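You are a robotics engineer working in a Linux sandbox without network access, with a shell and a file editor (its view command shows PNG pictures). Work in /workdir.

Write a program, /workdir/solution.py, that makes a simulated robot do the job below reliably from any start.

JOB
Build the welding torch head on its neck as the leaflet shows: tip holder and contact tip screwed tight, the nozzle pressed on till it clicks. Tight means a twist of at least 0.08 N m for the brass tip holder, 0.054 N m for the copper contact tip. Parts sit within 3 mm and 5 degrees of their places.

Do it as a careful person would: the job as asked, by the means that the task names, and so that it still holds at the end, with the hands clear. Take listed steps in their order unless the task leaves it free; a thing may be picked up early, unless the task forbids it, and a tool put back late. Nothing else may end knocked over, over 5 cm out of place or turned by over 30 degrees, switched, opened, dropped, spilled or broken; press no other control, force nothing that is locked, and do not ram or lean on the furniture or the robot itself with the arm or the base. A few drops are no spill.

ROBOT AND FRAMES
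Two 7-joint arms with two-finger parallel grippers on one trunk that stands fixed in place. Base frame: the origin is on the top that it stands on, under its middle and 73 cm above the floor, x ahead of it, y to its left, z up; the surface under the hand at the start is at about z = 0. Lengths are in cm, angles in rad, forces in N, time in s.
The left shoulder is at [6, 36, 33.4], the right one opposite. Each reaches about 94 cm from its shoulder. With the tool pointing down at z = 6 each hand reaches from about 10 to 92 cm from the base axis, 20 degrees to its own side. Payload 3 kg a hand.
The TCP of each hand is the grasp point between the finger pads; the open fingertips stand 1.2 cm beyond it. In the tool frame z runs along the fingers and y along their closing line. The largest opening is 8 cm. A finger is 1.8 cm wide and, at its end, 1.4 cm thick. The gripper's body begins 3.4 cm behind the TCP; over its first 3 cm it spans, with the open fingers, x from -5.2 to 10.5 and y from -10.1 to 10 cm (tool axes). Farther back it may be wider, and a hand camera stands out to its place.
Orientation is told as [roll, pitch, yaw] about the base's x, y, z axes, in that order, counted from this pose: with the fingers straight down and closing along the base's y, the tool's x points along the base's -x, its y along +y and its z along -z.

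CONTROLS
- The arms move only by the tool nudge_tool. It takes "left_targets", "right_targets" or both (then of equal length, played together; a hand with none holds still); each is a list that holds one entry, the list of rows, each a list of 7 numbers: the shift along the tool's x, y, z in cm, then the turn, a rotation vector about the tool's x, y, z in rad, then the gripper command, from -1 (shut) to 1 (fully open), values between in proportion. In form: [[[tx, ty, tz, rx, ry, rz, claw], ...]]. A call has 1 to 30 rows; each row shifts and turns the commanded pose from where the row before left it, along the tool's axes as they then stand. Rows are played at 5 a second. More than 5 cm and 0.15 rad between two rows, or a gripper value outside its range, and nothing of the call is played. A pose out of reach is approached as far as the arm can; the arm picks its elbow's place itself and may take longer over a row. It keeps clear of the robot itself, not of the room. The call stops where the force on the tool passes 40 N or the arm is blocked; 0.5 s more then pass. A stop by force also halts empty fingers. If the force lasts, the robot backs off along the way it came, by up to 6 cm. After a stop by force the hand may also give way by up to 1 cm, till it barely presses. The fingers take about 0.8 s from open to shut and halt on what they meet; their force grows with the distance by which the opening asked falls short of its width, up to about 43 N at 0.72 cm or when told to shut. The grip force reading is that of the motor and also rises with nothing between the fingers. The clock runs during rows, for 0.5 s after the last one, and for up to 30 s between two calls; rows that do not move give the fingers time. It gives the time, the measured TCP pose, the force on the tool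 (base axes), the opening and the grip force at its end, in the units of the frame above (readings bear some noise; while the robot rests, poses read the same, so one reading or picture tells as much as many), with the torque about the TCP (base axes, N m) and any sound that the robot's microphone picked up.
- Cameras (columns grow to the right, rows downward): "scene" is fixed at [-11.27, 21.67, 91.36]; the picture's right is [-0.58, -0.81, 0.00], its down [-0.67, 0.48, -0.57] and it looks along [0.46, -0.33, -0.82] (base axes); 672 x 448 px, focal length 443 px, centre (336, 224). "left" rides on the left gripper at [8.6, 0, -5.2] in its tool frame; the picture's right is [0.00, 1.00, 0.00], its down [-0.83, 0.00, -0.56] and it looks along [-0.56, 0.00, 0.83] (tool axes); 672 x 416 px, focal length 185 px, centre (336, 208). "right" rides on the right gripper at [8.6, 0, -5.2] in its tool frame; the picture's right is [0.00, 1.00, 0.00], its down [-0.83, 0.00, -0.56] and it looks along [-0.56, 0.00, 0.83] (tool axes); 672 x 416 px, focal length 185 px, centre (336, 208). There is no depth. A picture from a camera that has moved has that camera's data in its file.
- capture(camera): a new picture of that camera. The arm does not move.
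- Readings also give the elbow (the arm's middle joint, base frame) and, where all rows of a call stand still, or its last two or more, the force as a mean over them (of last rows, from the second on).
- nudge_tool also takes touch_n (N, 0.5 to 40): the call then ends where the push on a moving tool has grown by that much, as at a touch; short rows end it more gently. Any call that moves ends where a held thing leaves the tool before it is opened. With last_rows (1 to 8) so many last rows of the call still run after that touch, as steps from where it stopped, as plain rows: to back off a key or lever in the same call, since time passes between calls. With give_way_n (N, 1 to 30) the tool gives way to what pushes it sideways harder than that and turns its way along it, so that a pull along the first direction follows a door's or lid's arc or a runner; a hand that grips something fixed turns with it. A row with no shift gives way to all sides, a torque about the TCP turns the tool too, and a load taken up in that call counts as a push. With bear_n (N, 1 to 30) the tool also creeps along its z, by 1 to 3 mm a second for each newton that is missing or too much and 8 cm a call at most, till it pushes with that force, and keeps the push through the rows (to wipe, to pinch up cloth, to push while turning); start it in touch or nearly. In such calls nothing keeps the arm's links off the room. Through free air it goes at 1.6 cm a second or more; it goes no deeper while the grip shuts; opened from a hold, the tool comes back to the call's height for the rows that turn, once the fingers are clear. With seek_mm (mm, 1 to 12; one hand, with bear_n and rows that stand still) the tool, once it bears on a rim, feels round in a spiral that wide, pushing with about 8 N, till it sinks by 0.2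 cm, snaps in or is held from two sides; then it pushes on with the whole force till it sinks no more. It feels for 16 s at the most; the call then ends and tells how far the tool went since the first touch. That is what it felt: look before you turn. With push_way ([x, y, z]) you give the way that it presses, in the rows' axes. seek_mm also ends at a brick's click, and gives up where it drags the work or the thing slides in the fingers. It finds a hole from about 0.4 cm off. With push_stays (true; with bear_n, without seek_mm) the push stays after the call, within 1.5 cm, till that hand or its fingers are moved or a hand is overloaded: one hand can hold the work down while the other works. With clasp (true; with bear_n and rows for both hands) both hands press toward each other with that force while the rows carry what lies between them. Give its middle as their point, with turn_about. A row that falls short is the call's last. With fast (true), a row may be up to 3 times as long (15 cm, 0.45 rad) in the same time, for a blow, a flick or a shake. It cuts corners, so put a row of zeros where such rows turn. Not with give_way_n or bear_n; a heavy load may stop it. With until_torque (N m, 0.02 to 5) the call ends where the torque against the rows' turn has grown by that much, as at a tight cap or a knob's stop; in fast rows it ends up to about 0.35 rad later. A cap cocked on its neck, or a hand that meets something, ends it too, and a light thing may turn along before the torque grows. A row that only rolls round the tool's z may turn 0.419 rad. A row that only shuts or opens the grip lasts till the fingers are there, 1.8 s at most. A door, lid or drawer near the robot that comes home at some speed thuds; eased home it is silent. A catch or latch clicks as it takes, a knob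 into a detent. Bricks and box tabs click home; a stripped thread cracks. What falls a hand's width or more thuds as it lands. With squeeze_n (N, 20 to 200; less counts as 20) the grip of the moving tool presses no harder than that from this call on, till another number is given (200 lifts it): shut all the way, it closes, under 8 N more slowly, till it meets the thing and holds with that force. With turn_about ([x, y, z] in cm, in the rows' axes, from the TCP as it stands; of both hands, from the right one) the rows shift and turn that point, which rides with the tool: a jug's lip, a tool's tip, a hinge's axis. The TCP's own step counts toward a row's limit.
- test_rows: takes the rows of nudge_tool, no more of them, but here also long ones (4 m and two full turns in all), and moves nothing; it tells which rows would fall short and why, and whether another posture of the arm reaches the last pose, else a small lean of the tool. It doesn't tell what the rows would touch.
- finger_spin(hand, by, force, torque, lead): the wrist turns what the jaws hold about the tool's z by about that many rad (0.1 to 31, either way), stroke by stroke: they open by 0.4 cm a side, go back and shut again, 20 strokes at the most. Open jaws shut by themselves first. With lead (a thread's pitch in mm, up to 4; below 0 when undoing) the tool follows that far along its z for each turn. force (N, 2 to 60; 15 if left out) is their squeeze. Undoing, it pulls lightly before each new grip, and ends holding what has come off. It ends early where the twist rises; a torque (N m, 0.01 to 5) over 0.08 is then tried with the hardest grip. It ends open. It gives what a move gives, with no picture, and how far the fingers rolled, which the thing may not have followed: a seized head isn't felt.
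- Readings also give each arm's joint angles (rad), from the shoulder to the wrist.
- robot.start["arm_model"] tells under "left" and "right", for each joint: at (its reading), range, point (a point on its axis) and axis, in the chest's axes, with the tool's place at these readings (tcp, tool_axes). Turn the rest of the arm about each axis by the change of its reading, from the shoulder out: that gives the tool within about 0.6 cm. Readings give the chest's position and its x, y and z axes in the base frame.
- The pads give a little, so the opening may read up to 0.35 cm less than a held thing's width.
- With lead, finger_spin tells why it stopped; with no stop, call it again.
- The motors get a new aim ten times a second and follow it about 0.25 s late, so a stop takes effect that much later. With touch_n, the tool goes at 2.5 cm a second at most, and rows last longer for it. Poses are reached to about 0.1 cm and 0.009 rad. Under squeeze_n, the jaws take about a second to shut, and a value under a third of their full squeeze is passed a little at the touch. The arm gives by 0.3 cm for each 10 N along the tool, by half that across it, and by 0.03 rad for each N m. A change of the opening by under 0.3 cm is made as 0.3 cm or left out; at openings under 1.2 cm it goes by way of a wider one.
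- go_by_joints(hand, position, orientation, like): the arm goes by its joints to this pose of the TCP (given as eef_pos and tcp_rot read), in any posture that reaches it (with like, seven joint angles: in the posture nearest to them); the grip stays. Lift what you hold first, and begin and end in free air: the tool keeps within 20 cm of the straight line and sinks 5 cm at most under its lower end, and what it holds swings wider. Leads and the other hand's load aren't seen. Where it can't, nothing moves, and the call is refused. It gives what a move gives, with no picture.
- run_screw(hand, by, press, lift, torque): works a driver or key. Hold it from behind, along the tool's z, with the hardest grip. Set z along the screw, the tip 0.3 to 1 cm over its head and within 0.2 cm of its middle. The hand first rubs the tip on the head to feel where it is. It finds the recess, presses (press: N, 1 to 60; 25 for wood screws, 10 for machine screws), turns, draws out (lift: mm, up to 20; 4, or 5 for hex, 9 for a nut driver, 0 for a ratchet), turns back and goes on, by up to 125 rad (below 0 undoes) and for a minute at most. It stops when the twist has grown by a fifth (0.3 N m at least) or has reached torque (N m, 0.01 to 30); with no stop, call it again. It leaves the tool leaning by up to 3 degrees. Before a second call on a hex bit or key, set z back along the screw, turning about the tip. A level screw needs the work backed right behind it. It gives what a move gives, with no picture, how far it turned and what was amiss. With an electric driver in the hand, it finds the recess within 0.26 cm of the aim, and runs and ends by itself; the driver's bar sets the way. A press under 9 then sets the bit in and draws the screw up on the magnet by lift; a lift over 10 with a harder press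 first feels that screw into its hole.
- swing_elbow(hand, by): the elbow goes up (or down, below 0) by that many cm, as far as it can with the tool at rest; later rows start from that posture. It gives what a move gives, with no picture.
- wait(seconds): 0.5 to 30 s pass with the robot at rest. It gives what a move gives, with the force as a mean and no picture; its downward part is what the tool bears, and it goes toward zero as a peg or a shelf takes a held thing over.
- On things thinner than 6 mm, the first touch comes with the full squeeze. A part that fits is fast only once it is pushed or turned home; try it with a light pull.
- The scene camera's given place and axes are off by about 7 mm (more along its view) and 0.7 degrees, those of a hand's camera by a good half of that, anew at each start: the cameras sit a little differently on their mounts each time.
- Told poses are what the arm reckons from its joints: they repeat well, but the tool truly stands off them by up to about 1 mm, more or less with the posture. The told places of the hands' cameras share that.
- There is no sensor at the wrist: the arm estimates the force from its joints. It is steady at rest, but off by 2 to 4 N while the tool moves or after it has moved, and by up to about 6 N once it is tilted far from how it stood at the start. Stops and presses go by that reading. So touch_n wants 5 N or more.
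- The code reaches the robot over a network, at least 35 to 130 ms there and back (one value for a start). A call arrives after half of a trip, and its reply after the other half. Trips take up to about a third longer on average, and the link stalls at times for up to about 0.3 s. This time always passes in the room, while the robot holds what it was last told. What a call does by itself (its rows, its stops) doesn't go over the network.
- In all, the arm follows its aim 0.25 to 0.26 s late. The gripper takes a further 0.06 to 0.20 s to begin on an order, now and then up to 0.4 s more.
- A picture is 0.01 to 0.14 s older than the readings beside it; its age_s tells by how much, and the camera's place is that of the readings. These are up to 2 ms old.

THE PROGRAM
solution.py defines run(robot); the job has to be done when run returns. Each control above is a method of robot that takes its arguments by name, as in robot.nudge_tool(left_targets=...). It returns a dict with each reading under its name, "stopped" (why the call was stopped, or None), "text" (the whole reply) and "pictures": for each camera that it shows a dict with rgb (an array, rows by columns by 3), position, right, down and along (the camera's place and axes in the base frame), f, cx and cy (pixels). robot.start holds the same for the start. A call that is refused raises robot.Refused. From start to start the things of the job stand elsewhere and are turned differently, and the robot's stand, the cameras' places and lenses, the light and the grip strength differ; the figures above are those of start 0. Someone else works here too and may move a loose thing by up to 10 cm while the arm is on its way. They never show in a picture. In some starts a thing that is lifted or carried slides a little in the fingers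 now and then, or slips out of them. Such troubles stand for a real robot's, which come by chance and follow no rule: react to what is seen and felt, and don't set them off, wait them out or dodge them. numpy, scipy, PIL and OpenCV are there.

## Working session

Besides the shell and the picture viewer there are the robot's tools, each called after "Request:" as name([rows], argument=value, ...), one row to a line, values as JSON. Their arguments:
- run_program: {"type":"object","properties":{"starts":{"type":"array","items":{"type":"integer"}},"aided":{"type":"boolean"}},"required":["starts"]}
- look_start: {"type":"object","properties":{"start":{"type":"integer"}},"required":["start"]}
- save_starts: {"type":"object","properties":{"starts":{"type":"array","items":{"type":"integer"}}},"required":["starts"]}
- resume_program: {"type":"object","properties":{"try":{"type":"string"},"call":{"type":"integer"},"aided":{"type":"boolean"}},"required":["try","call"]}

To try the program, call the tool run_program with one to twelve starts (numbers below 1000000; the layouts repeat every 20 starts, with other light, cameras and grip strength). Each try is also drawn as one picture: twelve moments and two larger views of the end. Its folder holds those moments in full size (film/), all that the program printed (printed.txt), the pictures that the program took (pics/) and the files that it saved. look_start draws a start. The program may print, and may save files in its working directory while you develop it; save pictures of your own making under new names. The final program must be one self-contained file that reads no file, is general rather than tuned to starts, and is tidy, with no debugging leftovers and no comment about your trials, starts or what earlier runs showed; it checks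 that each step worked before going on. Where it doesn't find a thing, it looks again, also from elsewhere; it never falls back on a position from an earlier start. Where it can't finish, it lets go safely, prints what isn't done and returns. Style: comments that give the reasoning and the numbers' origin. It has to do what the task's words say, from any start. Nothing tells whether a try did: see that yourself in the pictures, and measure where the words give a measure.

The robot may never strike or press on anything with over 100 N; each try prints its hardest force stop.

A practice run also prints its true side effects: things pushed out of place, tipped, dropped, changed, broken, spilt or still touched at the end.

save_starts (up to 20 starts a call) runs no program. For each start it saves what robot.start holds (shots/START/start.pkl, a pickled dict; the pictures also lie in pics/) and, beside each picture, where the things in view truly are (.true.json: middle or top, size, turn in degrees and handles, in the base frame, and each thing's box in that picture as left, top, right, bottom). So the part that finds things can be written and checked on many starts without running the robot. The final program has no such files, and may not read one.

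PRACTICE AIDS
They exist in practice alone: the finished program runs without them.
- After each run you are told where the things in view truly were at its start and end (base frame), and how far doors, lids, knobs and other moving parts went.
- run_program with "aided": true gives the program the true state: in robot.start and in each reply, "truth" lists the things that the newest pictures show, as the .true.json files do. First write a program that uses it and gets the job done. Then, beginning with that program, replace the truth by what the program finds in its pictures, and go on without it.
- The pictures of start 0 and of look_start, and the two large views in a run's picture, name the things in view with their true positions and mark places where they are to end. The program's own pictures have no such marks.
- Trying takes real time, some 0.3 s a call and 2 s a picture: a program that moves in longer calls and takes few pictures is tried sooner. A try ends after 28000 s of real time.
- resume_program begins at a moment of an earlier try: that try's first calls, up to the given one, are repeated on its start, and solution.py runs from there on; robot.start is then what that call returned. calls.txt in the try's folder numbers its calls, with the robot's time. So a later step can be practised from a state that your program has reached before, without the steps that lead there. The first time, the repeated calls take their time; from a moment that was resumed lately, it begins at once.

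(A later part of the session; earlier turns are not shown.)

View /workdir/pics/mall.png

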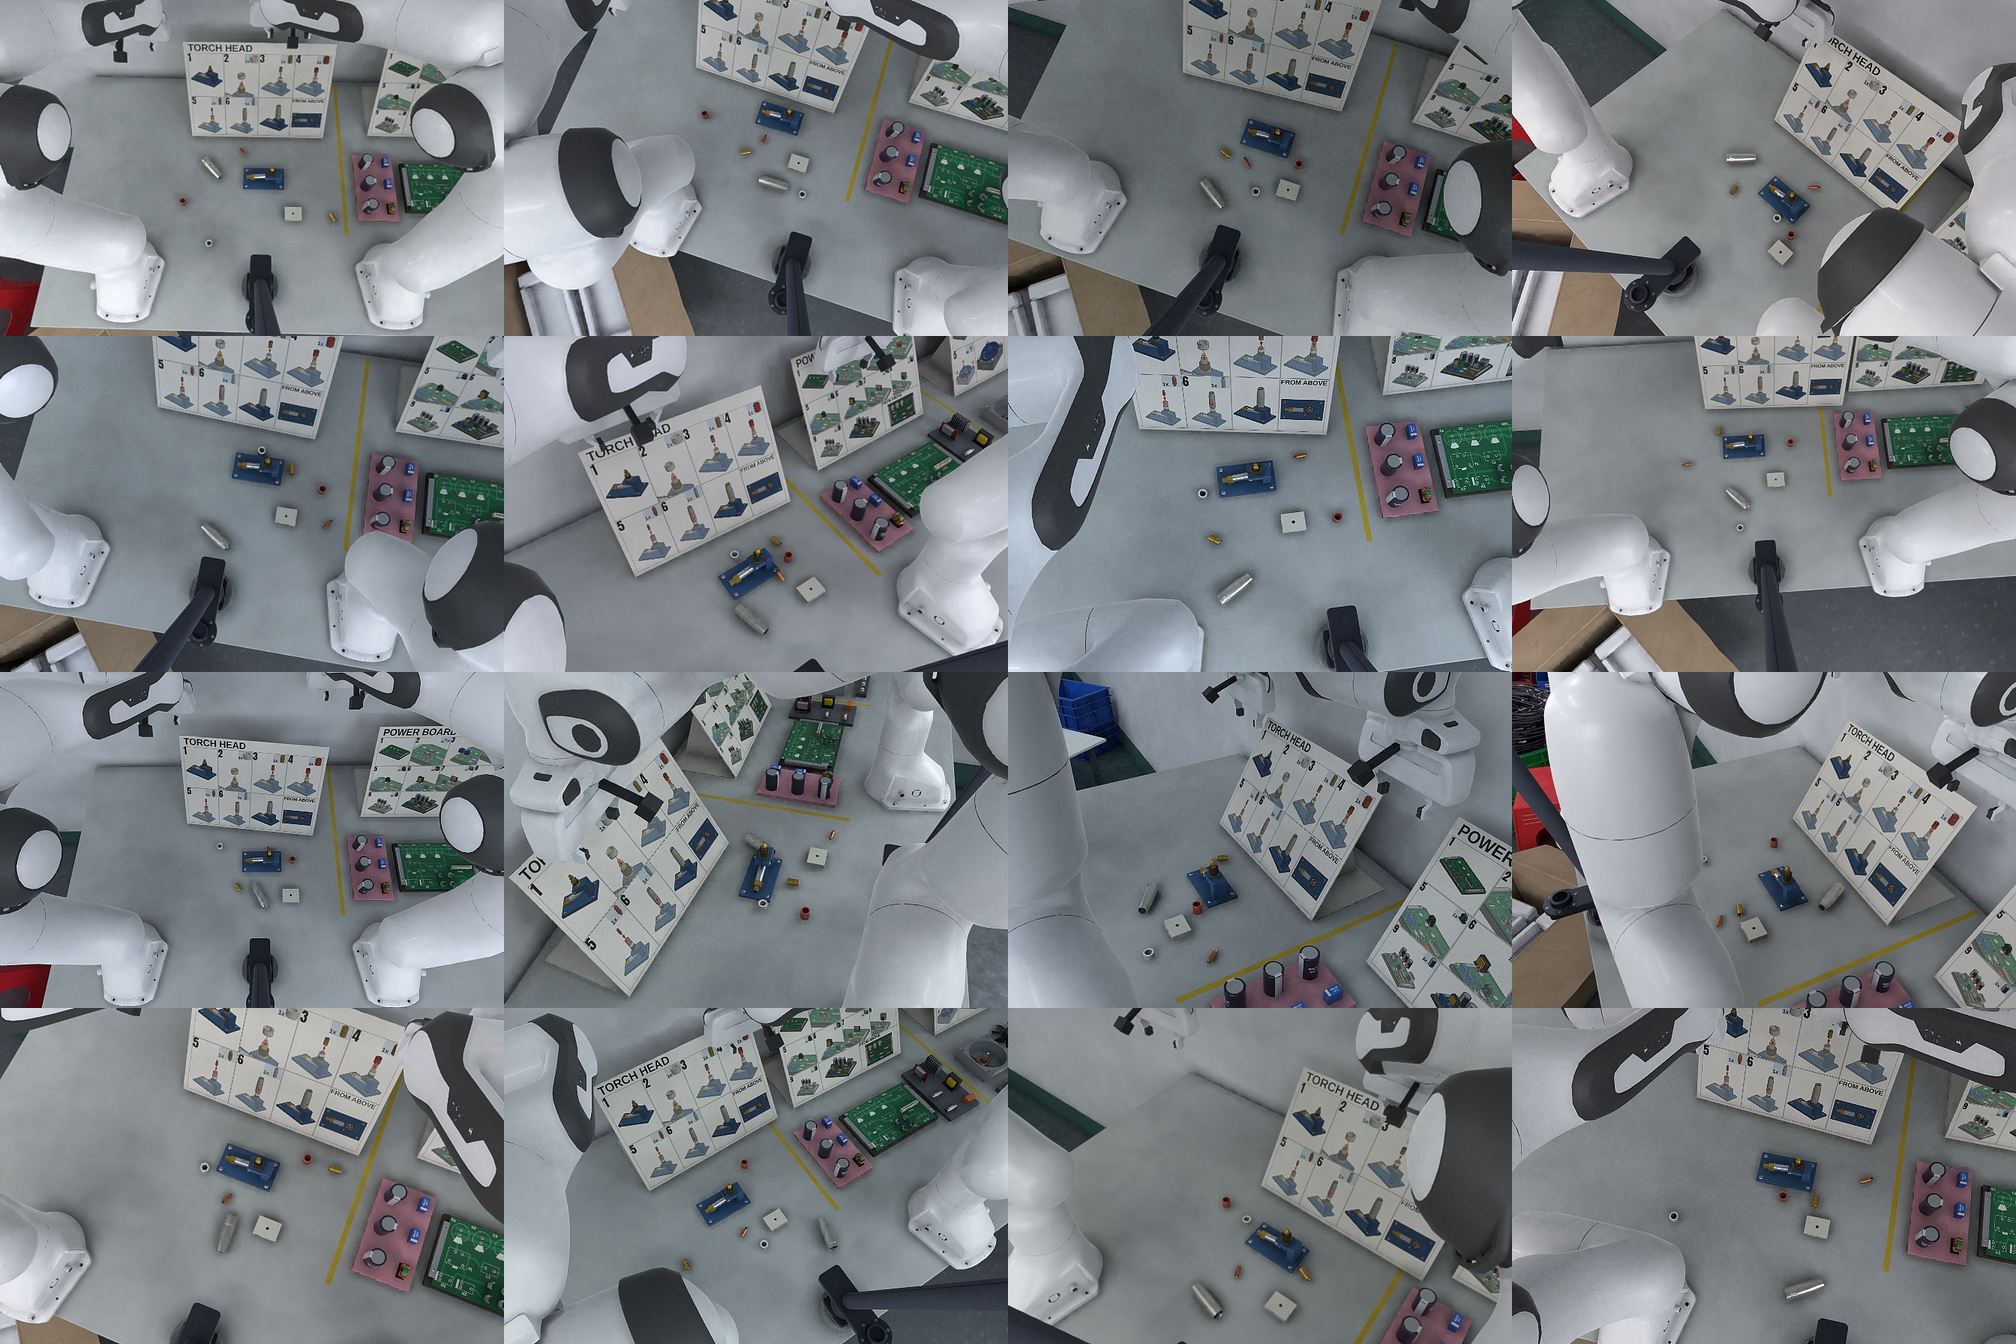

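```bash
mkdir -p /workdir/dev; cd /workdir; cat > dev/base.py <<'EOF'
import numpy as np, cv2, time, pickle
from scipy.spatial.transform import Rotation as Rot
R0=np.diag([-1.,1,-1])
def pose_of(r,h):
    return np.array(r[h+'_eef_pos'],float), Rot.from_euler('xyz',r[h+'_tcp_rot']).as_matrix()@R0
def rpy(R): return Rot.from_matrix(R@R0).as_euler('xyz')
def Rm(roll=0,pitch=0,yaw=0): return Rot.from_euler('xyz',[roll,pitch,yaw]).as_matrix()@R0
class B:
    def __init__(s,robot):
        s.robot=robot; s.r=robot.start; s.claw={'left':1.,'right':1.}
    def pose(s,h): return pose_of(s.r,h)
    def rows(s,h,p1,R1,claw,step=4.5,ang=0.14):
        p,R=s.pose(h)
        rv=Rot.from_matrix(R.T@R1).as_rotvec()
        n=int(max(1,np.ceil(np.linalg.norm(p1-p)/step),np.ceil(np.linalg.norm(rv)/ang)))
        out=[]
        for i in range(n):
            Ri=R@Rot.from_rotvec(rv*i/n).as_matrix()
            out.append([*map(float,Ri.T@(p1-p)/n),*map(float,rv/n),float(claw)])
        return out
    def go(s,h,p1,R1=None,claw=None,step=4.5,ang=0.14,**k):
        if R1 is None: R1=s.pose(h)[1]
        if claw is not None: s.claw[h]=claw
        p1=np.array(p1,float)
        rows=s.rows(h,p1,R1,s.claw[h],step,ang)
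        for i in range(0,len(rows),30):
            s.r=s.robot.nudge_tool(**{h+'_targets':[rows[i:i+30]]},**k)
            if s.r['stopped']: break
        p,R=s.pose(h)
        print('go',h,np.round(p1,2),'err',np.round(p-p1,2),np.round(Rot.from_matrix(R@R1.T).as_rotvec(),3),s.r['stopped'],'F',s.r[h+'_wrist_force'],'q',s.r[h+'_joint angles'],'t',s.r['t'])
        return s.r
    def cap(s,c):
        r=s.robot.capture(camera=c); return r
EOF
cat > dev/e1.py <<'EOF'
def run(robot):
    b=B(robot)
    h='right'
    b.go(h,[40,-16,32],Rm())
    print(b.r['text']); print(b.r.keys()); print(b.r['pictures'].keys())
    r=b.cap(h); print(r['text'],r.keys()); print(r.get('truth'))
    b.go(h,[34,-2,22],Rm()); b.cap(h)
    b.go(h,[38,-12,16],Rm(pitch=-0.6)); b.cap(h)
    b.go(h,[38,7,16],Rm(pitch=-0.6)); b.cap(h)
    b.go(h,[35,7,7],Rm(pitch=-0.4)); b.cap(h)
    b.go(h,[35,-9,10],Rm(pitch=-0.4)); b.cap(h)
    b.go(h,[32,-17.7,10],Rm()); b.cap(h)
    b.go(h,[32,-17.7,4],Rm()); b.cap(h)
    b.go(h,[32,-17.7,12],Rm())
    b.go(h,[33,-3,10],Rm()); b.cap(h)
    b.go(h,[25.4,4.5,6],Rm()); b.cap(h)
EOF
cat dev/base.py dev/e1.py > solution.py
```

```text
(no output)
```

Request:
run_program(starts=[1], aided=true)

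```text
start 1: the program ran to its end; ended at 20 s after 21 calls; force stops 0; side effects: none; picture: runs/003_start1/film.png
truly, at the start (base frame, cm): insulator ring middle [15.1, 6.8, 0.6], turned -6.0 degrees; gas diffuser middle [25.4, 4.5, 1.1], turned -72.0 degrees; brass tip holder middle [37.4, -1.3, 0.7], turned 62.0 degrees; copper contact tip middle [16.5, 19.8, 0.5], turned 110.0 degrees; gas nozzle middle [32.3, -17.7, 1.2], turned -12.0 degrees; torch head leaflet middle [54.0, -2.3, 13.3], turned -90.0 degrees; striped capacitor middle [37.0, -31.5, 3.5], turned -90.0 degrees; board relay middle [37.5, -37.9, 2.1], turned 0.0 degrees; striped capacitor middle [30.0, -31.5, 3.5], turned 0.0 degrees; pink parts pad middle [30.0, -34.5, 0.6], turned -90.0 degrees; board relay middle [30.5, -37.9, 2.1], turned 0.0 degrees; striped capacitor middle [23.0, -31.5, 3.5], turned 180.0 degrees; power board leaflet middle [57.4, -55.0, 13.3], turned -90.0 degrees
truly, at the end (base frame, cm): insulator ring middle [15.1, 6.8, 0.6], turned -6.0 degrees; gas diffuser middle [25.4, 4.5, 1.1], turned -72.0 degrees; brass tip holder middle [37.4, -1.3, 0.7], turned 62.0 degrees; copper contact tip middle [16.5, 19.8, 0.5], turned 110.0 degrees; gas nozzle middle [32.3, -17.7, 1.2], turned -12.0 degrees; contact tip rack middle [21.0, -9.5, 0.6], turned -90.0 degrees; torch head leaflet middle [54.0, -2.3, 13.3], turned -90.0 degrees; striped capacitor middle [37.0, -31.5, 3.5], turned -90.0 degrees; pink parts pad middle [30.0, -34.5, 0.6], turned -90.0 degrees
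[0.7, 6.2]}, {'name': 'striped capacitor', 'centre': [30.0, -31.5, 3.5], 'size': [3.5, 3.5, 5.5], 'yaw': 0.0, 'tilt': 0, 'foot_top_z': [0.7, 6.2]}, {'name': 'striped capacitor', 'centre': [23.0, -31.5, 3.5], 'size': [3.5, 3.5, 5.5], 'yaw': 180.0, 'tilt': 0, 'foot_top_z': [0.7, 6.2]}, {'name': 'board relay', 'centre': [37.5, -37.9, 2.1], 'size': [2.9, 1.6, 2.7], 'yaw': 0.0, 'tilt': 0, 'foot_top_z': [0.7, 3.4]}, {'name': 'contact tip rack', 'centre': [21.0, -9.5, 0.6], 'size': [5.0, 4.0, 1.2], 'yaw': -90.0, 'tilt': 0, 'foot_top_z': [0.0, 1.2]}, {'name': 'pink parts pad', 'centre': [30.0, -34.5, 0.6], 'size': [12.0, 21.0, 1.2], 'yaw': -90.0, 'tilt': 0, 'foot_top_z': [0.0, 1.2]}, {'name': 'board relay', 'centre': [30.5, -37.9, 2.1], 'size': [2.9, 1.6, 2.7], 'yaw': 0.0, 'tilt': 0, 'foot_top_z': [0.7, 3.4]}, {'name': 'ring choke', 'centre': [23.0, -37.9, 2.6], 'size': [3.2, 1.8, 3.8], 'yaw': 0.0, 'tilt': 0, 'foot_top_z': [0.7, 4.5]}]
go right [34. -2. 22.] err [-0.11  0.01  0.09] [ 0.     0.005 -0.005] None F [0.0, -0.2, 2.0] q [0.457, -0.164, 0.431, 2.559, 0.106, 0.738, 0.81] t 3.2
go right [ 38. -12.  16.] err [ 0.06 -0.02  0.02] [0.002 0.    0.007] None F [0.7, 0.5, 0.7] q [-0.7, -0.482, 1.292, 2.8, -1.375, -0.106, 2.072] t 5.2
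go right [38.  7. 16.] err [ 0.05  0.06 -0.02] [-0.002  0.003 -0.005] None F [0.8, -0.9, -0.2] q [-1.059, -0.403, 2.042, 2.429, -0.642, 0.272, 1.676] t 7.1
go right [35.  7.  7.] err [ 0.1  -0.07 -0.05] [ 0.002 -0.002  0.001] None F [0.5, 0.5, -0.1] q [-1.431, -0.497, 2.463, 2.424, -0.38, 0.143, 1.492] t 8.4
go right [35. -9. 10.] err [-0.01  0.07  0.05] [0.003 0.002 0.003] None F [0.8, 0.2, 0.3] q [-1.03, -0.342, 1.798, 2.834, -0.689, -0.073, 1.52] t 10.2
go right [ 32.  -17.7  10. ] err [-0.04 -0.12  0.09] [ 0.002 -0.005  0.003] None F [-0.4, -0.2, -0.1] q [-1.356, 0.325, 1.719, 2.92, -0.901, 0.415, 1.223] t 11.7
go right [ 32.  -17.7   4. ] err [ 0.06  0.02 -0.08] [-0.003  0.003 -0.004] None F [-1.9, 0.1, 0.5] q [-0.304, 0.293, 0.637, 2.824, -1.127, 0.194, 1.438] t 13.6
go right [ 32.  -17.7  12. ] err [-0.05  0.04  0.  ] [-0.005  0.004  0.002] None F [-0.8, 0.1, -1.5] q [-1.59, 0.342, 2.0, 2.936, -0.745, 0.471, 1.121] t 16.3
go right [33. -3. 10.] err [ 0.04  0.09 -0.04] [ 0.002 -0.002 -0.002] None F [-0.2, -0.6, 0.1] q [-1.19, -0.271, 2.175, 2.613, 0.555, 0.428, 0.489] t 18.1
go right [25.4  4.5  6. ] err [-0.03 -0.07  0.04] [-0.002 -0.005 -0.002] None F [0.5, -0.3, 1.0] q [-1.154, -0.438, 2.407, 2.503, 0.77, 0.414, 0.578] t 19.8
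```

```bash
cd /workdir; ls -R runs/003_start1 | head -70; head -c 3000 runs/003_start1/printed.txt; cat runs/003_start1/calls.txt | cut -c1-200
```

```text
runs/003_start1:
calls.txt
film
film.png
pics
printed.txt
solution.py

runs/003_start1/film:
00_0s.png
01_0s.png
02_5s.png
03_5s.png
04_5s.png
05_10s.png
06_10s.png
07_16s.png
08_16s.png
09_16s.png
10_20s.png
11_20s.png

runs/003_start1/pics:
000_left.json
000_left.png
000_right.json
000_right.png
000_scene.json
000_scene.png
002_right.json
002_right.png
004_right.json
004_right.png
007_right.json
007_right.png
009_right.json
009_right.png
011_right.json
011_right.png
013_right.json
013_right.png
016_right.json
016_right.png
018_right.json
018_right.png
022_right.json
022_right.png
024_right.json
024_right.png
go right [ 40. -16.  32.] err [ 0.    0.   -0.06] [ 0.    -0.006  0.   ] None F [-0.2, 0.2, -0.1] q [0.353, -0.466, 0.171, 2.573, 0.087, 1.026, 0.461] t 1.4
t: 1.4
left_eef_pos: [52.23, 21.43, 38.18]
left_tcp_rot: [0.0, 0.0, 0.0]
left_wrist_force: [-0.2, 0.2, -0.8]
left_ft_torque: [-0.1, -0.13, 0.0]
left_opening: 8.0
left_finger_force: 0.0
left_joint angles: [0.171, -0.225, 0.124, 2.189, 0.03, 1.176, 0.281]
left_elbow: [6.71, 34.8, 66.0]
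right_eef_pos: [40.0, -16.0, 31.94]
right_tcp_rot: [0.0, -0.006, 0.0]
right_wrist_force: [-0.2, 0.2, -0.1]
right_ft_torque: [0.08, 0.16, 0.04]
right_opening: 8.0
right_finger_force: 0.0
right_joint angles: [0.353, -0.466, 0.171, 2.573, 0.087, 1.026, 0.461]
right_elbow: [-0.99, -37.08, 65.31]
right joints allow a turn about the tool's z of: [2.269, -5.061]
chest position: [0.01, -0.01, 33.4]
chest axes: [[1.0, -0.0001, 0.0], [0.0001, 1.0, 0.0], [0.0, 0.0, 1.0]]
dict_keys(['stopped', 'text', 't', 'left_eef_pos', 'left_tcp_rot', 'left_wrist_force', 'left_ft_torque', 'left_opening', 'left_finger_force', 'left_joint angles', 'left_elbow', 'right_eef_pos', 'right_tcp_rot', 'right_wrist_force', 'right_ft_torque', 'right_opening', 'right_finger_force', 'right_joint angles', 'right_elbow', "right joints allow a turn about the tool's z of", 'chest position', 'chest axes', 'truth', 'pictures'])
dict_keys([])
taken dict_keys(['stopped', 'text', 'taken', 'truth', 'pictures'])
[{'name': 'insulator ring', 'centre': [15.1, 6.8, 0.6], 'size': [2.0, 1.9, 1.2], 'yaw': -6.0, 'tilt': 0, 'foot_top_z': [0.0, 1.2]}, {'name': 'gas diffuser', 'centre': [25.4, 4.5, 1.1], 'size': [2.0, 1.9, 2.2], 'yaw': -72.0, 'tilt': 0, 'foot_top_z': [0.0, 2.2]}, {'name': 'brass tip holder', 'centre': [37.4, -1.3, 0.7], 'size': [1.4, 1.4, 2.6], 'yaw': 62.0, 'tilt': 90, 'foot_top_z': [0.0, 1.4]}, {'name': 'copper contact tip', 'centre': [16.5, 19.8, 0.5], 'size': [1.0, 1.0, 3.1], 'yaw': 110.0, 'tilt': 90, 'foot_top_z': [0.0, 1.0]}, {'name': 'gas nozzle', 'centre': [32.3, -17.7, 1.2], 'size': [2.5, 2.4, 7.8], 'yaw': -12.0, 'tilt': 90, 'foot_top_z': [0.0, 2.4]}, {'name': 'torch head leaflet', 'centre': [54.0, -2.3, 13.3], 'size': [42.0, 19.3, 26.5], 'yaw': -90.0, 'tilt': 0, 'foot_top_z': [0.0, 26.5]}, {'name': 'striped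 capacitor', 'centre': [37.0, -31.5, 3.5], 'size': [3.5, 3.5, 5.5], 'yaw': -90.0, 'tilt': 0, 'foot_top_z': [0.7, 6.2]}, {'name': 'striped capacitor', 'centre': [30.0, -31.5, 3.5], 'size': [3.5, 3.5, 5.5], 'yaw': 0.0, 'tilt': 0, 'foot_top_z': [0.7, 6.2]}, {'name': 'striped capacitor', 'centre': [23.0, -31.5, 3.5], 'size': [3.5, 3.5, 5.5], 'yaw': 180.0, 'tilt': 0, 'foot_top_z': [0.7, 6.2]}, {'name': 'board relay', 'centre': [37.5, -37.9, 2.1], 'size': [2.9, 1.6, 2.7], 'yaw': 0.0, 'tilt': 0, 'foot_top_z': [0.7, 3.4]}, {'name': 'contact tip rack', 'centre': [21.0, -9.5, 0.6], 'size': [5.0, 4.0, 1.2], 'yaw': -90.0, 'tilt': 0, 'foot_top_z': [0.0, 1.2]}, {'name': 'pink parts pad', 'centre': [30.0, -34.5, 0.6], 'size': [12.0, 21.0, 1.2], 'yaw': -90.0, '1 1.4 s nudge_tool
2 1.6 s capture
3 3.2 s nudge_tool
4 3.4 s capture
5 5.2 s nudge_tool
6 5.4 s capture
7 7.1 s nudge_tool
8 7.2 s capture
9 8.4 s nudge_tool
10 8.6 s capture
11 10.2 s nudge_tool
12 10.4 s capture
13 11.7 s nudge_tool
14 11.8 s capture
15 13.6 s nudge_tool
16 13.8 s capture
17 16.3 s nudge_tool
18 18.1 s nudge_tool
19 18.3 s capture
20 19.8 s nudge_tool
21 19.9 s capture
```

View /workdir/runs/003_start1/film.png

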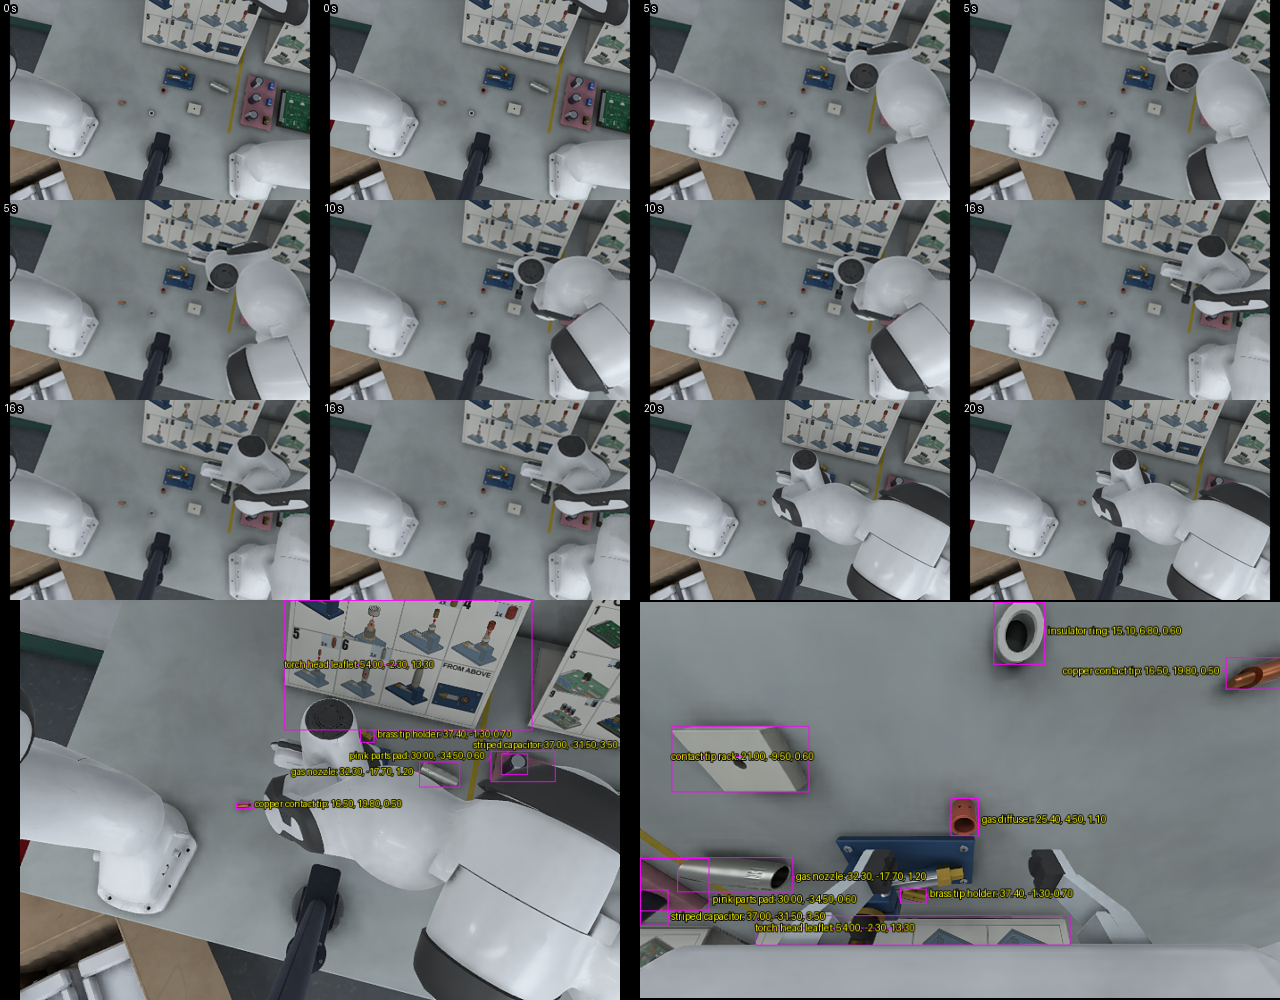

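```bash
cd /workdir; cat > dev/mont.py <<'EOF'
import sys,glob
from PIL import Image, ImageDraw
def mont(files,out,cols=2,scale=1.0,rot=True,crop=None):
    ims=[]
    for f in files:
        im=Image.open(f).convert('RGB')
        if crop: im=im.crop(crop)
        if rot: im=im.rotate(180)
        im=im.resize((int(im.width*scale),int(im.height*scale)),Image.LANCZOS)
        ImageDraw.Draw(im).text((4,4),f.split('/')[-1],fill=(255,0,0))
        ims.append(im)
    w,h=ims[0].size
    M=Image.new('RGB',(w*cols,h*((len(ims)+cols-1)//cols)))
    for i,im in enumerate(ims): M.paste(im,(w*(i%cols),h*(i//cols)))
    M.save(out)
if __name__=='__main__':
    import argparse
    a=argparse.ArgumentParser(); a.add_argument('files',nargs='+'); a.add_argument('-o',default='/workdir/pics/v.png'); a.add_argument('-c',type=int,default=2); a.add_argument('-s',type=float,default=1); a.add_argument('-r',action='store_true'); a.add_argument('--crop')
    a=a.parse_args()
    mont(a.files,a.o,a.c,a.s,a.r,tuple(map(int,a.crop.split(','))) if a.crop else None)
EOF
P=runs/003_start1/pics; python3 dev/mont.py -r -s 1.3 $P/007_right.png $P/009_right.png $P/011_right.png $P/013_right.png $P/016_right.png $P/022_right.png
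```

```text
(no output)
```

View /workdir/pics/v.png

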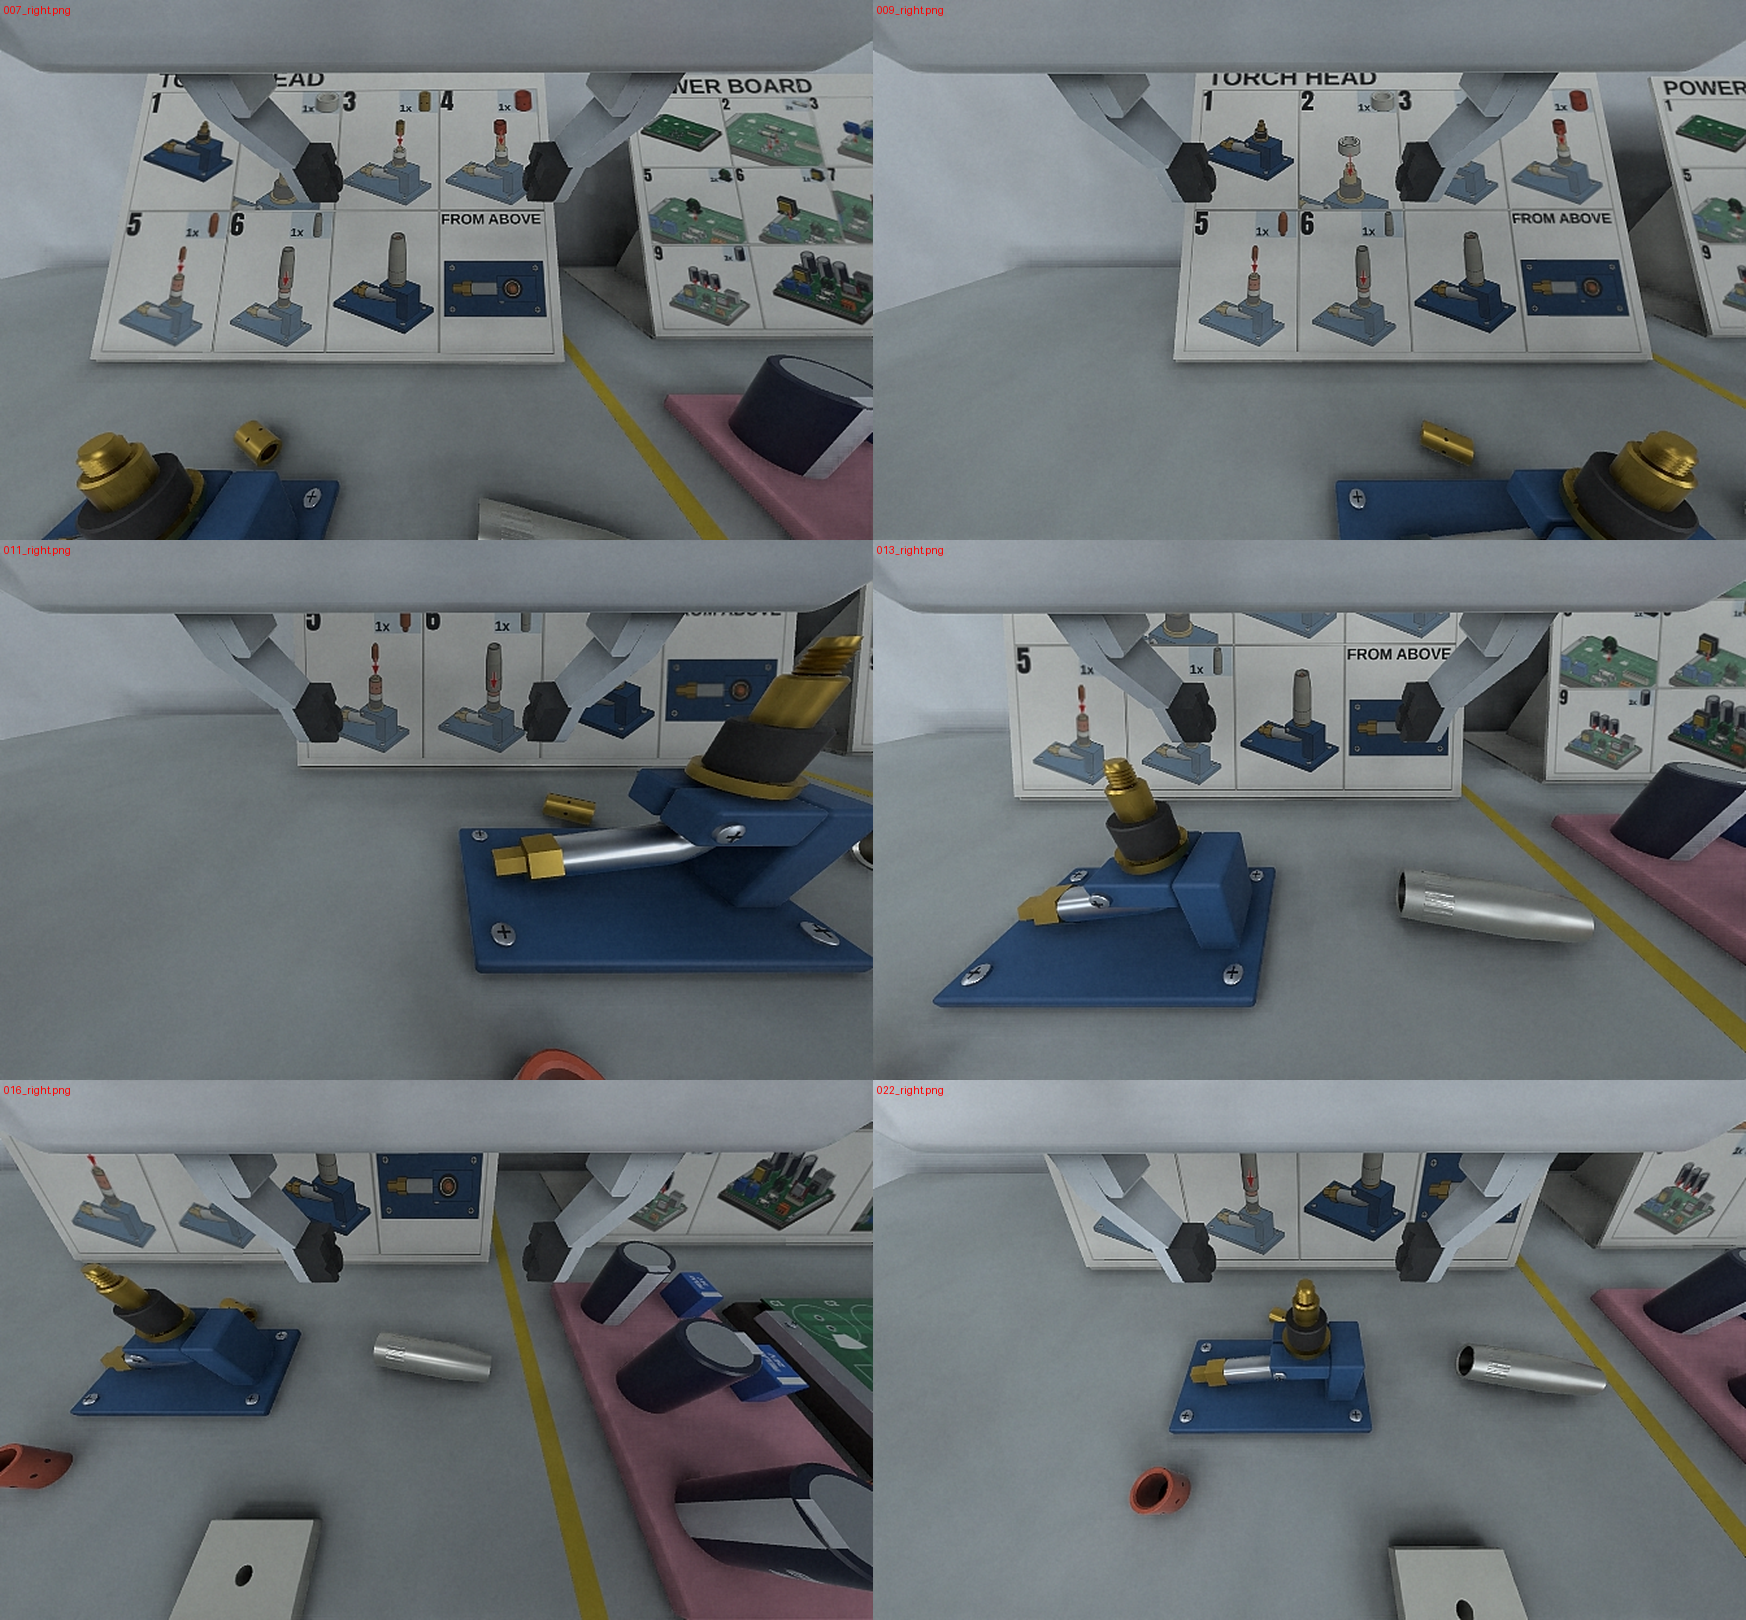

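```bash
cd /workdir; cat > dev/kin.py <<'EOF'
import numpy as np
from scipy.spatial.transform import Rotation as Rot
def rodr(a,t):
    x,y,z=a; K=np.array([[0,-z,y],[z,0,-x],[-y,x,0]])
    return np.eye(3)+np.sin(t)*K+(1-np.cos(t))*K@K
class Kin:
    def __init__(s,start,h):
        m=start['arm_model'][h]; C=np.array(start['chest axes']).T; c=np.array(start['chest position'])
        s.q0=np.array(m['at']); s.lim=np.array(m['range'])
        s.pt=np.array(m['point'])@C.T+c; ax=np.array(m['axis'])@C.T; s.ax=ax/np.linalg.norm(ax,axis=1)[:,None]
        s.tcp=C@m['tcp']+c; s.R=Rot.from_matrix(C@np.array(m['tool_axes']).T).as_matrix()
    def fk(s,q):
        R=np.eye(3); t=np.zeros(3); P=[];A=[]
        for i in range(7):
            P.append(R@s.pt[i]+t); A.append(R@s.ax[i])
            Ri=rodr(s.ax[i],q[i]-s.q0[i]); t=t+R@(s.pt[i]-Ri@s.pt[i]); R=R@Ri
        return R@s.tcp+t,R@s.R,np.array(P),np.array(A)
    def ik(s,p,R,q,it=60,margin=0.12,pull=None):
        q=np.array(q,float)
        for k in range(it):
            p0,R0_,P,A=s.fk(q)
            e=np.r_[(p-p0)/30,Rot.from_matrix(R@R0_.T).as_rotvec()]
            J=np.r_[np.cross(A,p0-P).T/30,A.T]
            Jp=J.T@np.linalg.inv(J@J.T+1e-3*np.eye(6))
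            dq=Jp@e
            if k<it-12:
                mid=s.lim.mean(1); half=(s.lim[:,1]-s.lim[:,0])/2
                u=(q-mid)/half
                g=-0.5*u**7
                if pull is not None: g=g+0.2*(pull-q)
                dq+=(np.eye(7)-Jp@J)@g
            dq*=min(1,0.4/np.abs(dq).max()) if np.abs(dq).max()>0 else 1
            q=np.clip(q+dq,s.lim[:,0]+margin,s.lim[:,1]-margin)
        return q,np.linalg.norm(e)
EOF
python3 - <<'EOF'
import sys; sys.path.insert(0,'/workdir/dev')
import pickle,numpy as np
from kin import *; from base import *
np.set_printoptions(precision=3,suppress=True,linewidth=160)
d=pickle.load(open('/workdir/shots/1/start.pkl','rb'))
K=Kin(d,'right')
for q,p in [([-0.7, -0.482, 1.292, 2.8, -1.375, -0.106, 2.072],[38.06,-12.02,16.02]),([-1.154, -0.438, 2.407, 2.503, 0.77, 0.414, 0.578],[25.37,4.43,6.04]),([-1.356, 0.325, 1.719, 2.92, -0.901, 0.415, 1.223],[31.96,-17.82,10.09])]:
    f=K.fk(q); print(f[0]-p,rpy(f[1])); print(f[2])
for h in ['left','right']:
    K=Kin(d,h); f=K.fk(np.zeros(7)); print(h,f[0],f[1],f[2],f[3],sep='\n')
K=Kin(d,'right')
for p in [(32,-4,8),(32,-17.7,1),(25,-22,1),(20,-21,1),(12,0,1),(21.7,35.7,1),(28,-10,1)]:
    q,e=K.ik(np.array(p,float),Rm(),K.q0); print(p,q,round(e,4),K.fk(q)[2][3])
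for s in range(3):
    d=pickle.load(open(f'/workdir/shots/{s}/start.pkl','rb'))
    for h in ['left','right']:
        p,R=pose_of(d,h); c=d['pictures'][h]
        print(R.T@(c['position']-p),R.T@c['right'],R.T@c['along'])
EOF
```

```text
[ 0.014 -0.047 -0.01 ] [ 0.001 -0.6    0.006]
[[  6.003 -36.011  33.4  ]
 [  6.003 -36.011  33.4  ]
 [ -5.196 -26.577  61.401]
 [  1.451 -21.802  62.454]
 [ 29.928 -19.863  35.472]
 [ 29.928 -19.863  35.472]
 [ 32.431 -12.119  24.265]]
[-0.005 -0.056 -0.06 ] [-0.002 -0.004 -0.003]
[[  6.003 -36.011  33.4  ]
 [  6.003 -36.011  33.4  ]
 [  0.58  -23.761  62.018]
 [  3.388 -16.449  59.423]
 [ 17.904  -0.362  26.663]
 [ 17.904  -0.362  26.663]
 [ 25.326   4.394  15.98 ]]
[-0.024 -0.029 -0.037] [ 0.001 -0.004  0.004]
[[  6.003 -36.011  33.4  ]
 [  6.003 -36.011  33.4  ]
 [  8.148 -45.875  63.343]
 [ 15.874 -43.006  63.737]
 [ 28.89  -26.159  30.73 ]
 [ 28.89  -26.159  30.73 ]
 [ 31.898 -17.867  20.053]]
left
[ -2.79   35.99  124.096]
[[ 1.  0.  0.]
 [-0.  1.  0.]
 [-0. -0.  1.]]
[[  6.017  35.989  33.4  ]
 [  6.017  35.989  33.4  ]
 [  6.013  35.992  65.   ]
 [ 14.265  35.986  65.   ]
 [  6.011  35.992 103.398]
 [  6.011  35.992 103.398]
 [ -2.787  35.99  114.096]]
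[[ 0.  0. -1.]
 [ 0.  1.  0.]
 [-0. -0. -1.]
 [ 0.  1. -0.]
 [ 0. -0. -1.]
 [ 0.  1.  0.]
 [-0. -0. -1.]]
right
[ -2.777 -36.009 124.104]
[[ 1.  0.  0.]
 [-0.  1. -0.]
 [-0.  0.  1.]]
[[  6.003 -36.011  33.4  ]
 [  6.003 -36.011  33.4  ]
 [  6.008 -36.015  64.999]
 [ 14.259 -36.011  65.002]
 [  6.016 -36.014 103.404]
 [  6.016 -36.014 103.404]
 [ -2.777 -36.014 114.104]]
[[ 0.  0.  1.]
 [ 0.  1.  0.]
 [ 0.  0.  1.]
 [ 0.  1.  0.]
 [ 0. -0.  1.]
 [ 0.  1.  0.]
 [ 0. -0.  1.]]
(32, -4, 8) [ 0.624  0.178  0.235  2.677 -0.143  0.294  0.992] 0.0 [ 15.828 -26.573  63.085]
(32, -17.7, 1) [ 0.614  0.328 -0.007  2.897 -0.025 -0.084  0.632] 0.0 [ 20.745 -25.686  60.657]
(25, -22, 1) [ 0.067  0.438  0.772  2.917  0.999 -0.36  -0.179] 0.2226 [ 24.343 -29.012  59.504]
(20, -21, 1) [ 1.554  0.351 -0.322  2.88   2.162  0.132 -0.915] 0.0 [  8.92  -17.822  60.373]
(12, 0, 1) [ 1.622  0.377 -0.072  2.729  0.621  0.046  0.934] 0.0 [  5.605 -16.722  59.756]
(21.7, 35.7, 1) [ 1.499  1.043 -0.192  1.308  0.229  0.812  1.242] 0.0 [ 9.836 -4.822 42.31 ]
(28, -10, 1) [ 0.883  0.344  0.01   2.833  0.097 -0.036  0.796] 0.0 [ 17.63  -21.719  60.37 ]
[ 8.79  0.05 -5.16] [ 0.001  1.    -0.   ] [-0.562  0.001  0.827]
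[ 8.73  -0.043 -5.23 ] [ 0.001  1.    -0.001] [-0.562  0.001  0.827]
[ 8.83  0.06 -5.18] [ 0.001  1.    -0.   ] [-0.562  0.     0.827]
[ 8.705 -0.07  -5.249] [ 0.001  1.    -0.001] [-0.562  0.001  0.827]
[ 8.82 -0.11 -5.16] [0. 1. 0.] [-0.561  0.     0.828]
[ 8.67  -0.097 -5.23 ] [-0.001  1.     0.   ] [-0.56  -0.     0.828]
```

```bash
cd /workdir; cat > dev/cam.py <<'EOF'
import json,numpy as np,cv2
from PIL import Image
def load(f):
    c=json.load(open(f.replace('.png','.json'))); c={k:np.array(v) if isinstance(v,list) else v for k,v in c.items()}
    c['rgb']=np.array(Image.open(f).convert('RGB')); return c
def ray(c,u,v):
    d=c['right']*(u-c['cx'])/c['f']+c['down']*(v-c['cy'])/c['f']+c['along']; return d/np.linalg.norm(d)
def proj(c,P):
    D=np.asarray(P,float)-c['position']; z=D@c['along']
    return np.stack([c['cx']+c['f']*(D@c['right'])/z,c['cy']+c['f']*(D@c['down'])/z],-1)
def tri(obs):
    A=np.zeros((3,3));b=np.zeros(3)
    for c,u,v in obs:
        d=ray(c,u,v); M=np.eye(3)-np.outer(d,d); A+=M; b+=M@c['position']
    return np.linalg.solve(A,b)
def look(c,P,size=4,n=400,up=(0,0,1)):
    """virtual pinhole view toward P, `size` cm wide at P"""
    P=np.asarray(P,float); a=P-c['position']; a/=np.linalg.norm(a); r=np.cross(a,up); r/=np.linalg.norm(r); d=np.cross(a,r)
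    g=(np.arange(n)+.5-n/2)/n*size; X=P+g[None,:,None]*r+g[:,None,None]*d
    uv=(proj(c,X)-.5).astype(np.float32)
    return cv2.remap(c['rgb'],uv[...,0],uv[...,1],cv2.INTER_CUBIC)
EOF
python3 - <<'EOF'
import sys; sys.path.insert(0,'/workdir/dev')
from cam import *
P='/workdir/runs/003_start1/pics/'
def un(x,y,col,row): return 672-(x-873*col)/1.3, 416-(y-540*row)/1.3
c7,c9,c13,c16,c22=[load(P+f'{i:03d}_right.png') for i in (7,9,13,16,22)]
print(tri([(c7,*un(102,446,0,0)),(c9,*un(1667,444,1,0)),(c13,*un(1116,763,1,1)),(c16,*un(92,1268,0,2)),(c22,*un(1304,1284,1,2))]))
EOF
cat dev/kin.py dev/base.py > dev/_h.py
cat >> dev/base.py <<'EOF'
    def jump(s,h,p,R,like=None):
        K=Kin(s.robot.start if 'arm_model' in s.robot.start else MODEL,h)
        q,e=K.ik(np.array(p,float),R,like if like is not None else s.r[h+'_joint angles'],pull=like)
        s.r=s.robot.go_by_joints(hand=h,position=[float(x) for x in p],orientation=[float(x) for x in rpy(R)],like=[float(x) for x in q])
        p1,R1=s.pose(h)
        print('jump',h,np.round(p,2),'err',np.round(p1-p,2),np.round(Rot.from_matrix(R1@R.T).as_rotvec(),3),s.r['stopped'],'ik',np.round(q,2),round(e,3),'q',s.r[h+'_joint angles'],'t',s.r['t'])
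EOF
cat > dev/e2.py <<'EOF'
def run(robot):
    b=B(robot)
    h='right'
    b.go(h,[42,-2,32],Rm())
    # leaflet panels
    for y,z,x in [(22,24,50),(12,24,49),(3,23,47.5),(3,15,45),(12,15,46.5),(24,15,48)][:3]:
        b.jump(h,[x,y,z],Rm(pitch=-1.0)); b.cap(h)
    b.jump(h,[40,2,25],Rm())
    b.jump(h,[24.4,22.4,14],Rm()); b.cap(h)
    for yaw in [-0.6,0.3,1.0,1.7]:
        d=np.array([np.cos(yaw),np.sin(yaw),0])
        b.go(h,np.array([24.4,22.4,12])+5*d*0,Rm(yaw=yaw)); b.cap(h)
    b.go(h,[24.4,22.4,14],Rm())
    # repeatability of small moves
    for i in range(3):
        b.r=robot.nudge_tool(right_targets=[[[0,0,0,0,0,0,1]]]); print(b.r['right_eef_pos'],b.r['right_tcp_rot'])
    for i in range(8):
        b.r=robot.nudge_tool(right_targets=[[[0.03,0,0,0,0,0,1]]]); print('x',b.r['right_eef_pos'],b.r['right_tcp_rot'])
    for i in range(5):
        b.r=robot.nudge_tool(right_targets=[[[0,0.1,0,0,0,0,1]]]); print('y',b.r['right_eef_pos'],b.r['right_tcp_rot'])
    for i in range(6):
        b.r=robot.nudge_tool(right_targets=[[[0,0,2*(-1)**i,0,0,0,1]]]); print('z',b.r['right_eef_pos'],b.r['right_tcp_rot'])
    for i in range(3):
        b.r=robot.wait(seconds=1); print('w',b.r['right_eef_pos'],b.r['right_tcp_rot'])
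    for i in range(6):
        b.go(h,[24.4,22.4,14],Rm())
    for c in [0.5,0,-0.5,-0.8,-1]:
        b.r=robot.nudge_tool(right_targets=[[[0,0,0,0,0,0,c]]]); print('c',c,b.r['right_opening'],b.r['right_finger_force'],b.r['right_eef_pos'],b.r['right_tcp_rot'],b.r['t']); r=b.cap(h)
        p,R=b.pose(h); cc=r['pictures'][h]; print(R.T@(cc['position']-p),R.T@cc['right'],R.T@cc['along'],cc['age_s'])
EOF
cat dev/kin.py dev/base.py dev/e2.py > solution.py
```

```text
[32.2119767  -2.76059841  8.58186418]
```

Request:
run_program(starts=[10])

```text
start 10: the program crashed; ended at 5 s after 4 calls; force stops 0; side effects: none; picture: runs/004_start10/film.png
truly, at the start (base frame, cm): insulator ring middle [34.7, 23.9, 0.6], turned 117.0 degrees; gas diffuser middle [25.8, -3.8, 1.1], turned -11.0 degrees; brass tip holder middle [24.4, 22.4, 0.7], turned -123.0 degrees; copper contact tip middle [40.7, 1.9, 0.5], turned -86.0 degrees; gas nozzle middle [13.8, 19.3, 1.2], turned 30.0 degrees; torch head leaflet middle [57.8, 14.4, 13.3], turned -99.0 degrees; striped capacitor middle [42.0, -16.5, 3.5], turned -90.0 degrees; striped capacitor middle [35.0, -16.5, 3.5], turned 0.0 degrees; board relay middle [42.5, -22.9, 2.1], turned 0.0 degrees; pink parts pad middle [35.0, -19.5, 0.6], turned -90.0 degrees; board relay middle [35.5, -22.9, 2.1], turned 0.0 degrees; striped capacitor middle [28.0, -16.5, 3.5], turned 180.0 degrees
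truly, at the end (base frame, cm): insulator ring middle [34.7, 23.9, 0.6], turned 117.0 degrees; gas diffuser middle [25.8, -3.8, 1.1], turned -11.0 degrees; brass tip holder middle [24.4, 22.4, 0.7], turned -123.0 degrees; copper contact tip middle [40.7, 1.9, 0.5], turned -86.0 degrees; gas nozzle middle [13.8, 19.3, 1.2], turned 30.0 degrees; torch head leaflet middle [57.8, 14.4, 13.3], turned -99.0 degrees; contact tip rack middle [26.0, 5.5, 0.6], turned -90.0 degrees; striped capacitor middle [42.0, -16.5, 3.5], turned -90.0 degrees
go right [42. -2. 32.] err [-0.06 -0.03 -0.01] [ 0.002 -0.002  0.   ] None F [-0.8, -0.2, 0.0] q [0.576, -0.147, 0.176, 2.269, 0.03, 1.016, 0.735] t 1.6
jump right [50 22 24] err [ 0.02 -0.03  0.04] [0.004 0.001 0.001] None ik [ 1.73  0.69 -0.83  1.79 -0.87  0.52  1.85] 0.0 q [1.716, 0.684, -0.824, 1.787, -0.881, 0.518, 1.859] t 4.3
Traceback (most recent call last):
  File "solution.py", line 80, in run
    b.jump(h,[x,y,z],Rm(pitch=-1.0)); b.cap(h)
    ~~~~~~^^^^^^^^^^^^^^^^^^^^^^^^^^
  File "solution.py", line 71, in jump
    s.r=s.robot.go_by_joints(hand=h,position=[float(x) for x in p],orientation=[float(x) for x in rpy(R)],like=[float(x) for x in q])
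        ~~~~~~~~~~~~~~~~~~~~^^^^^^^^^^^^^^^^^^^^^^^^^^^^^^^^^^^^^^^^^^^^^^^^^^^^^^^^^^^^^^^^^^^^^^^^^^^^^^^^^^^^^^^^^^^^^^^^^^^^^^^^^
Refused: it found no way there; nothing moved
```

```bash
cd /workdir; python3 dev/mont.py -s 1 runs/004_start10/film/11*.png runs/004_start10/pics/003_right.png; ls runs/004_start10/pics
```

```text
000_left.json
000_left.png
000_right.json
000_right.png
000_scene.json
000_scene.png
003_right.json
003_right.png
```

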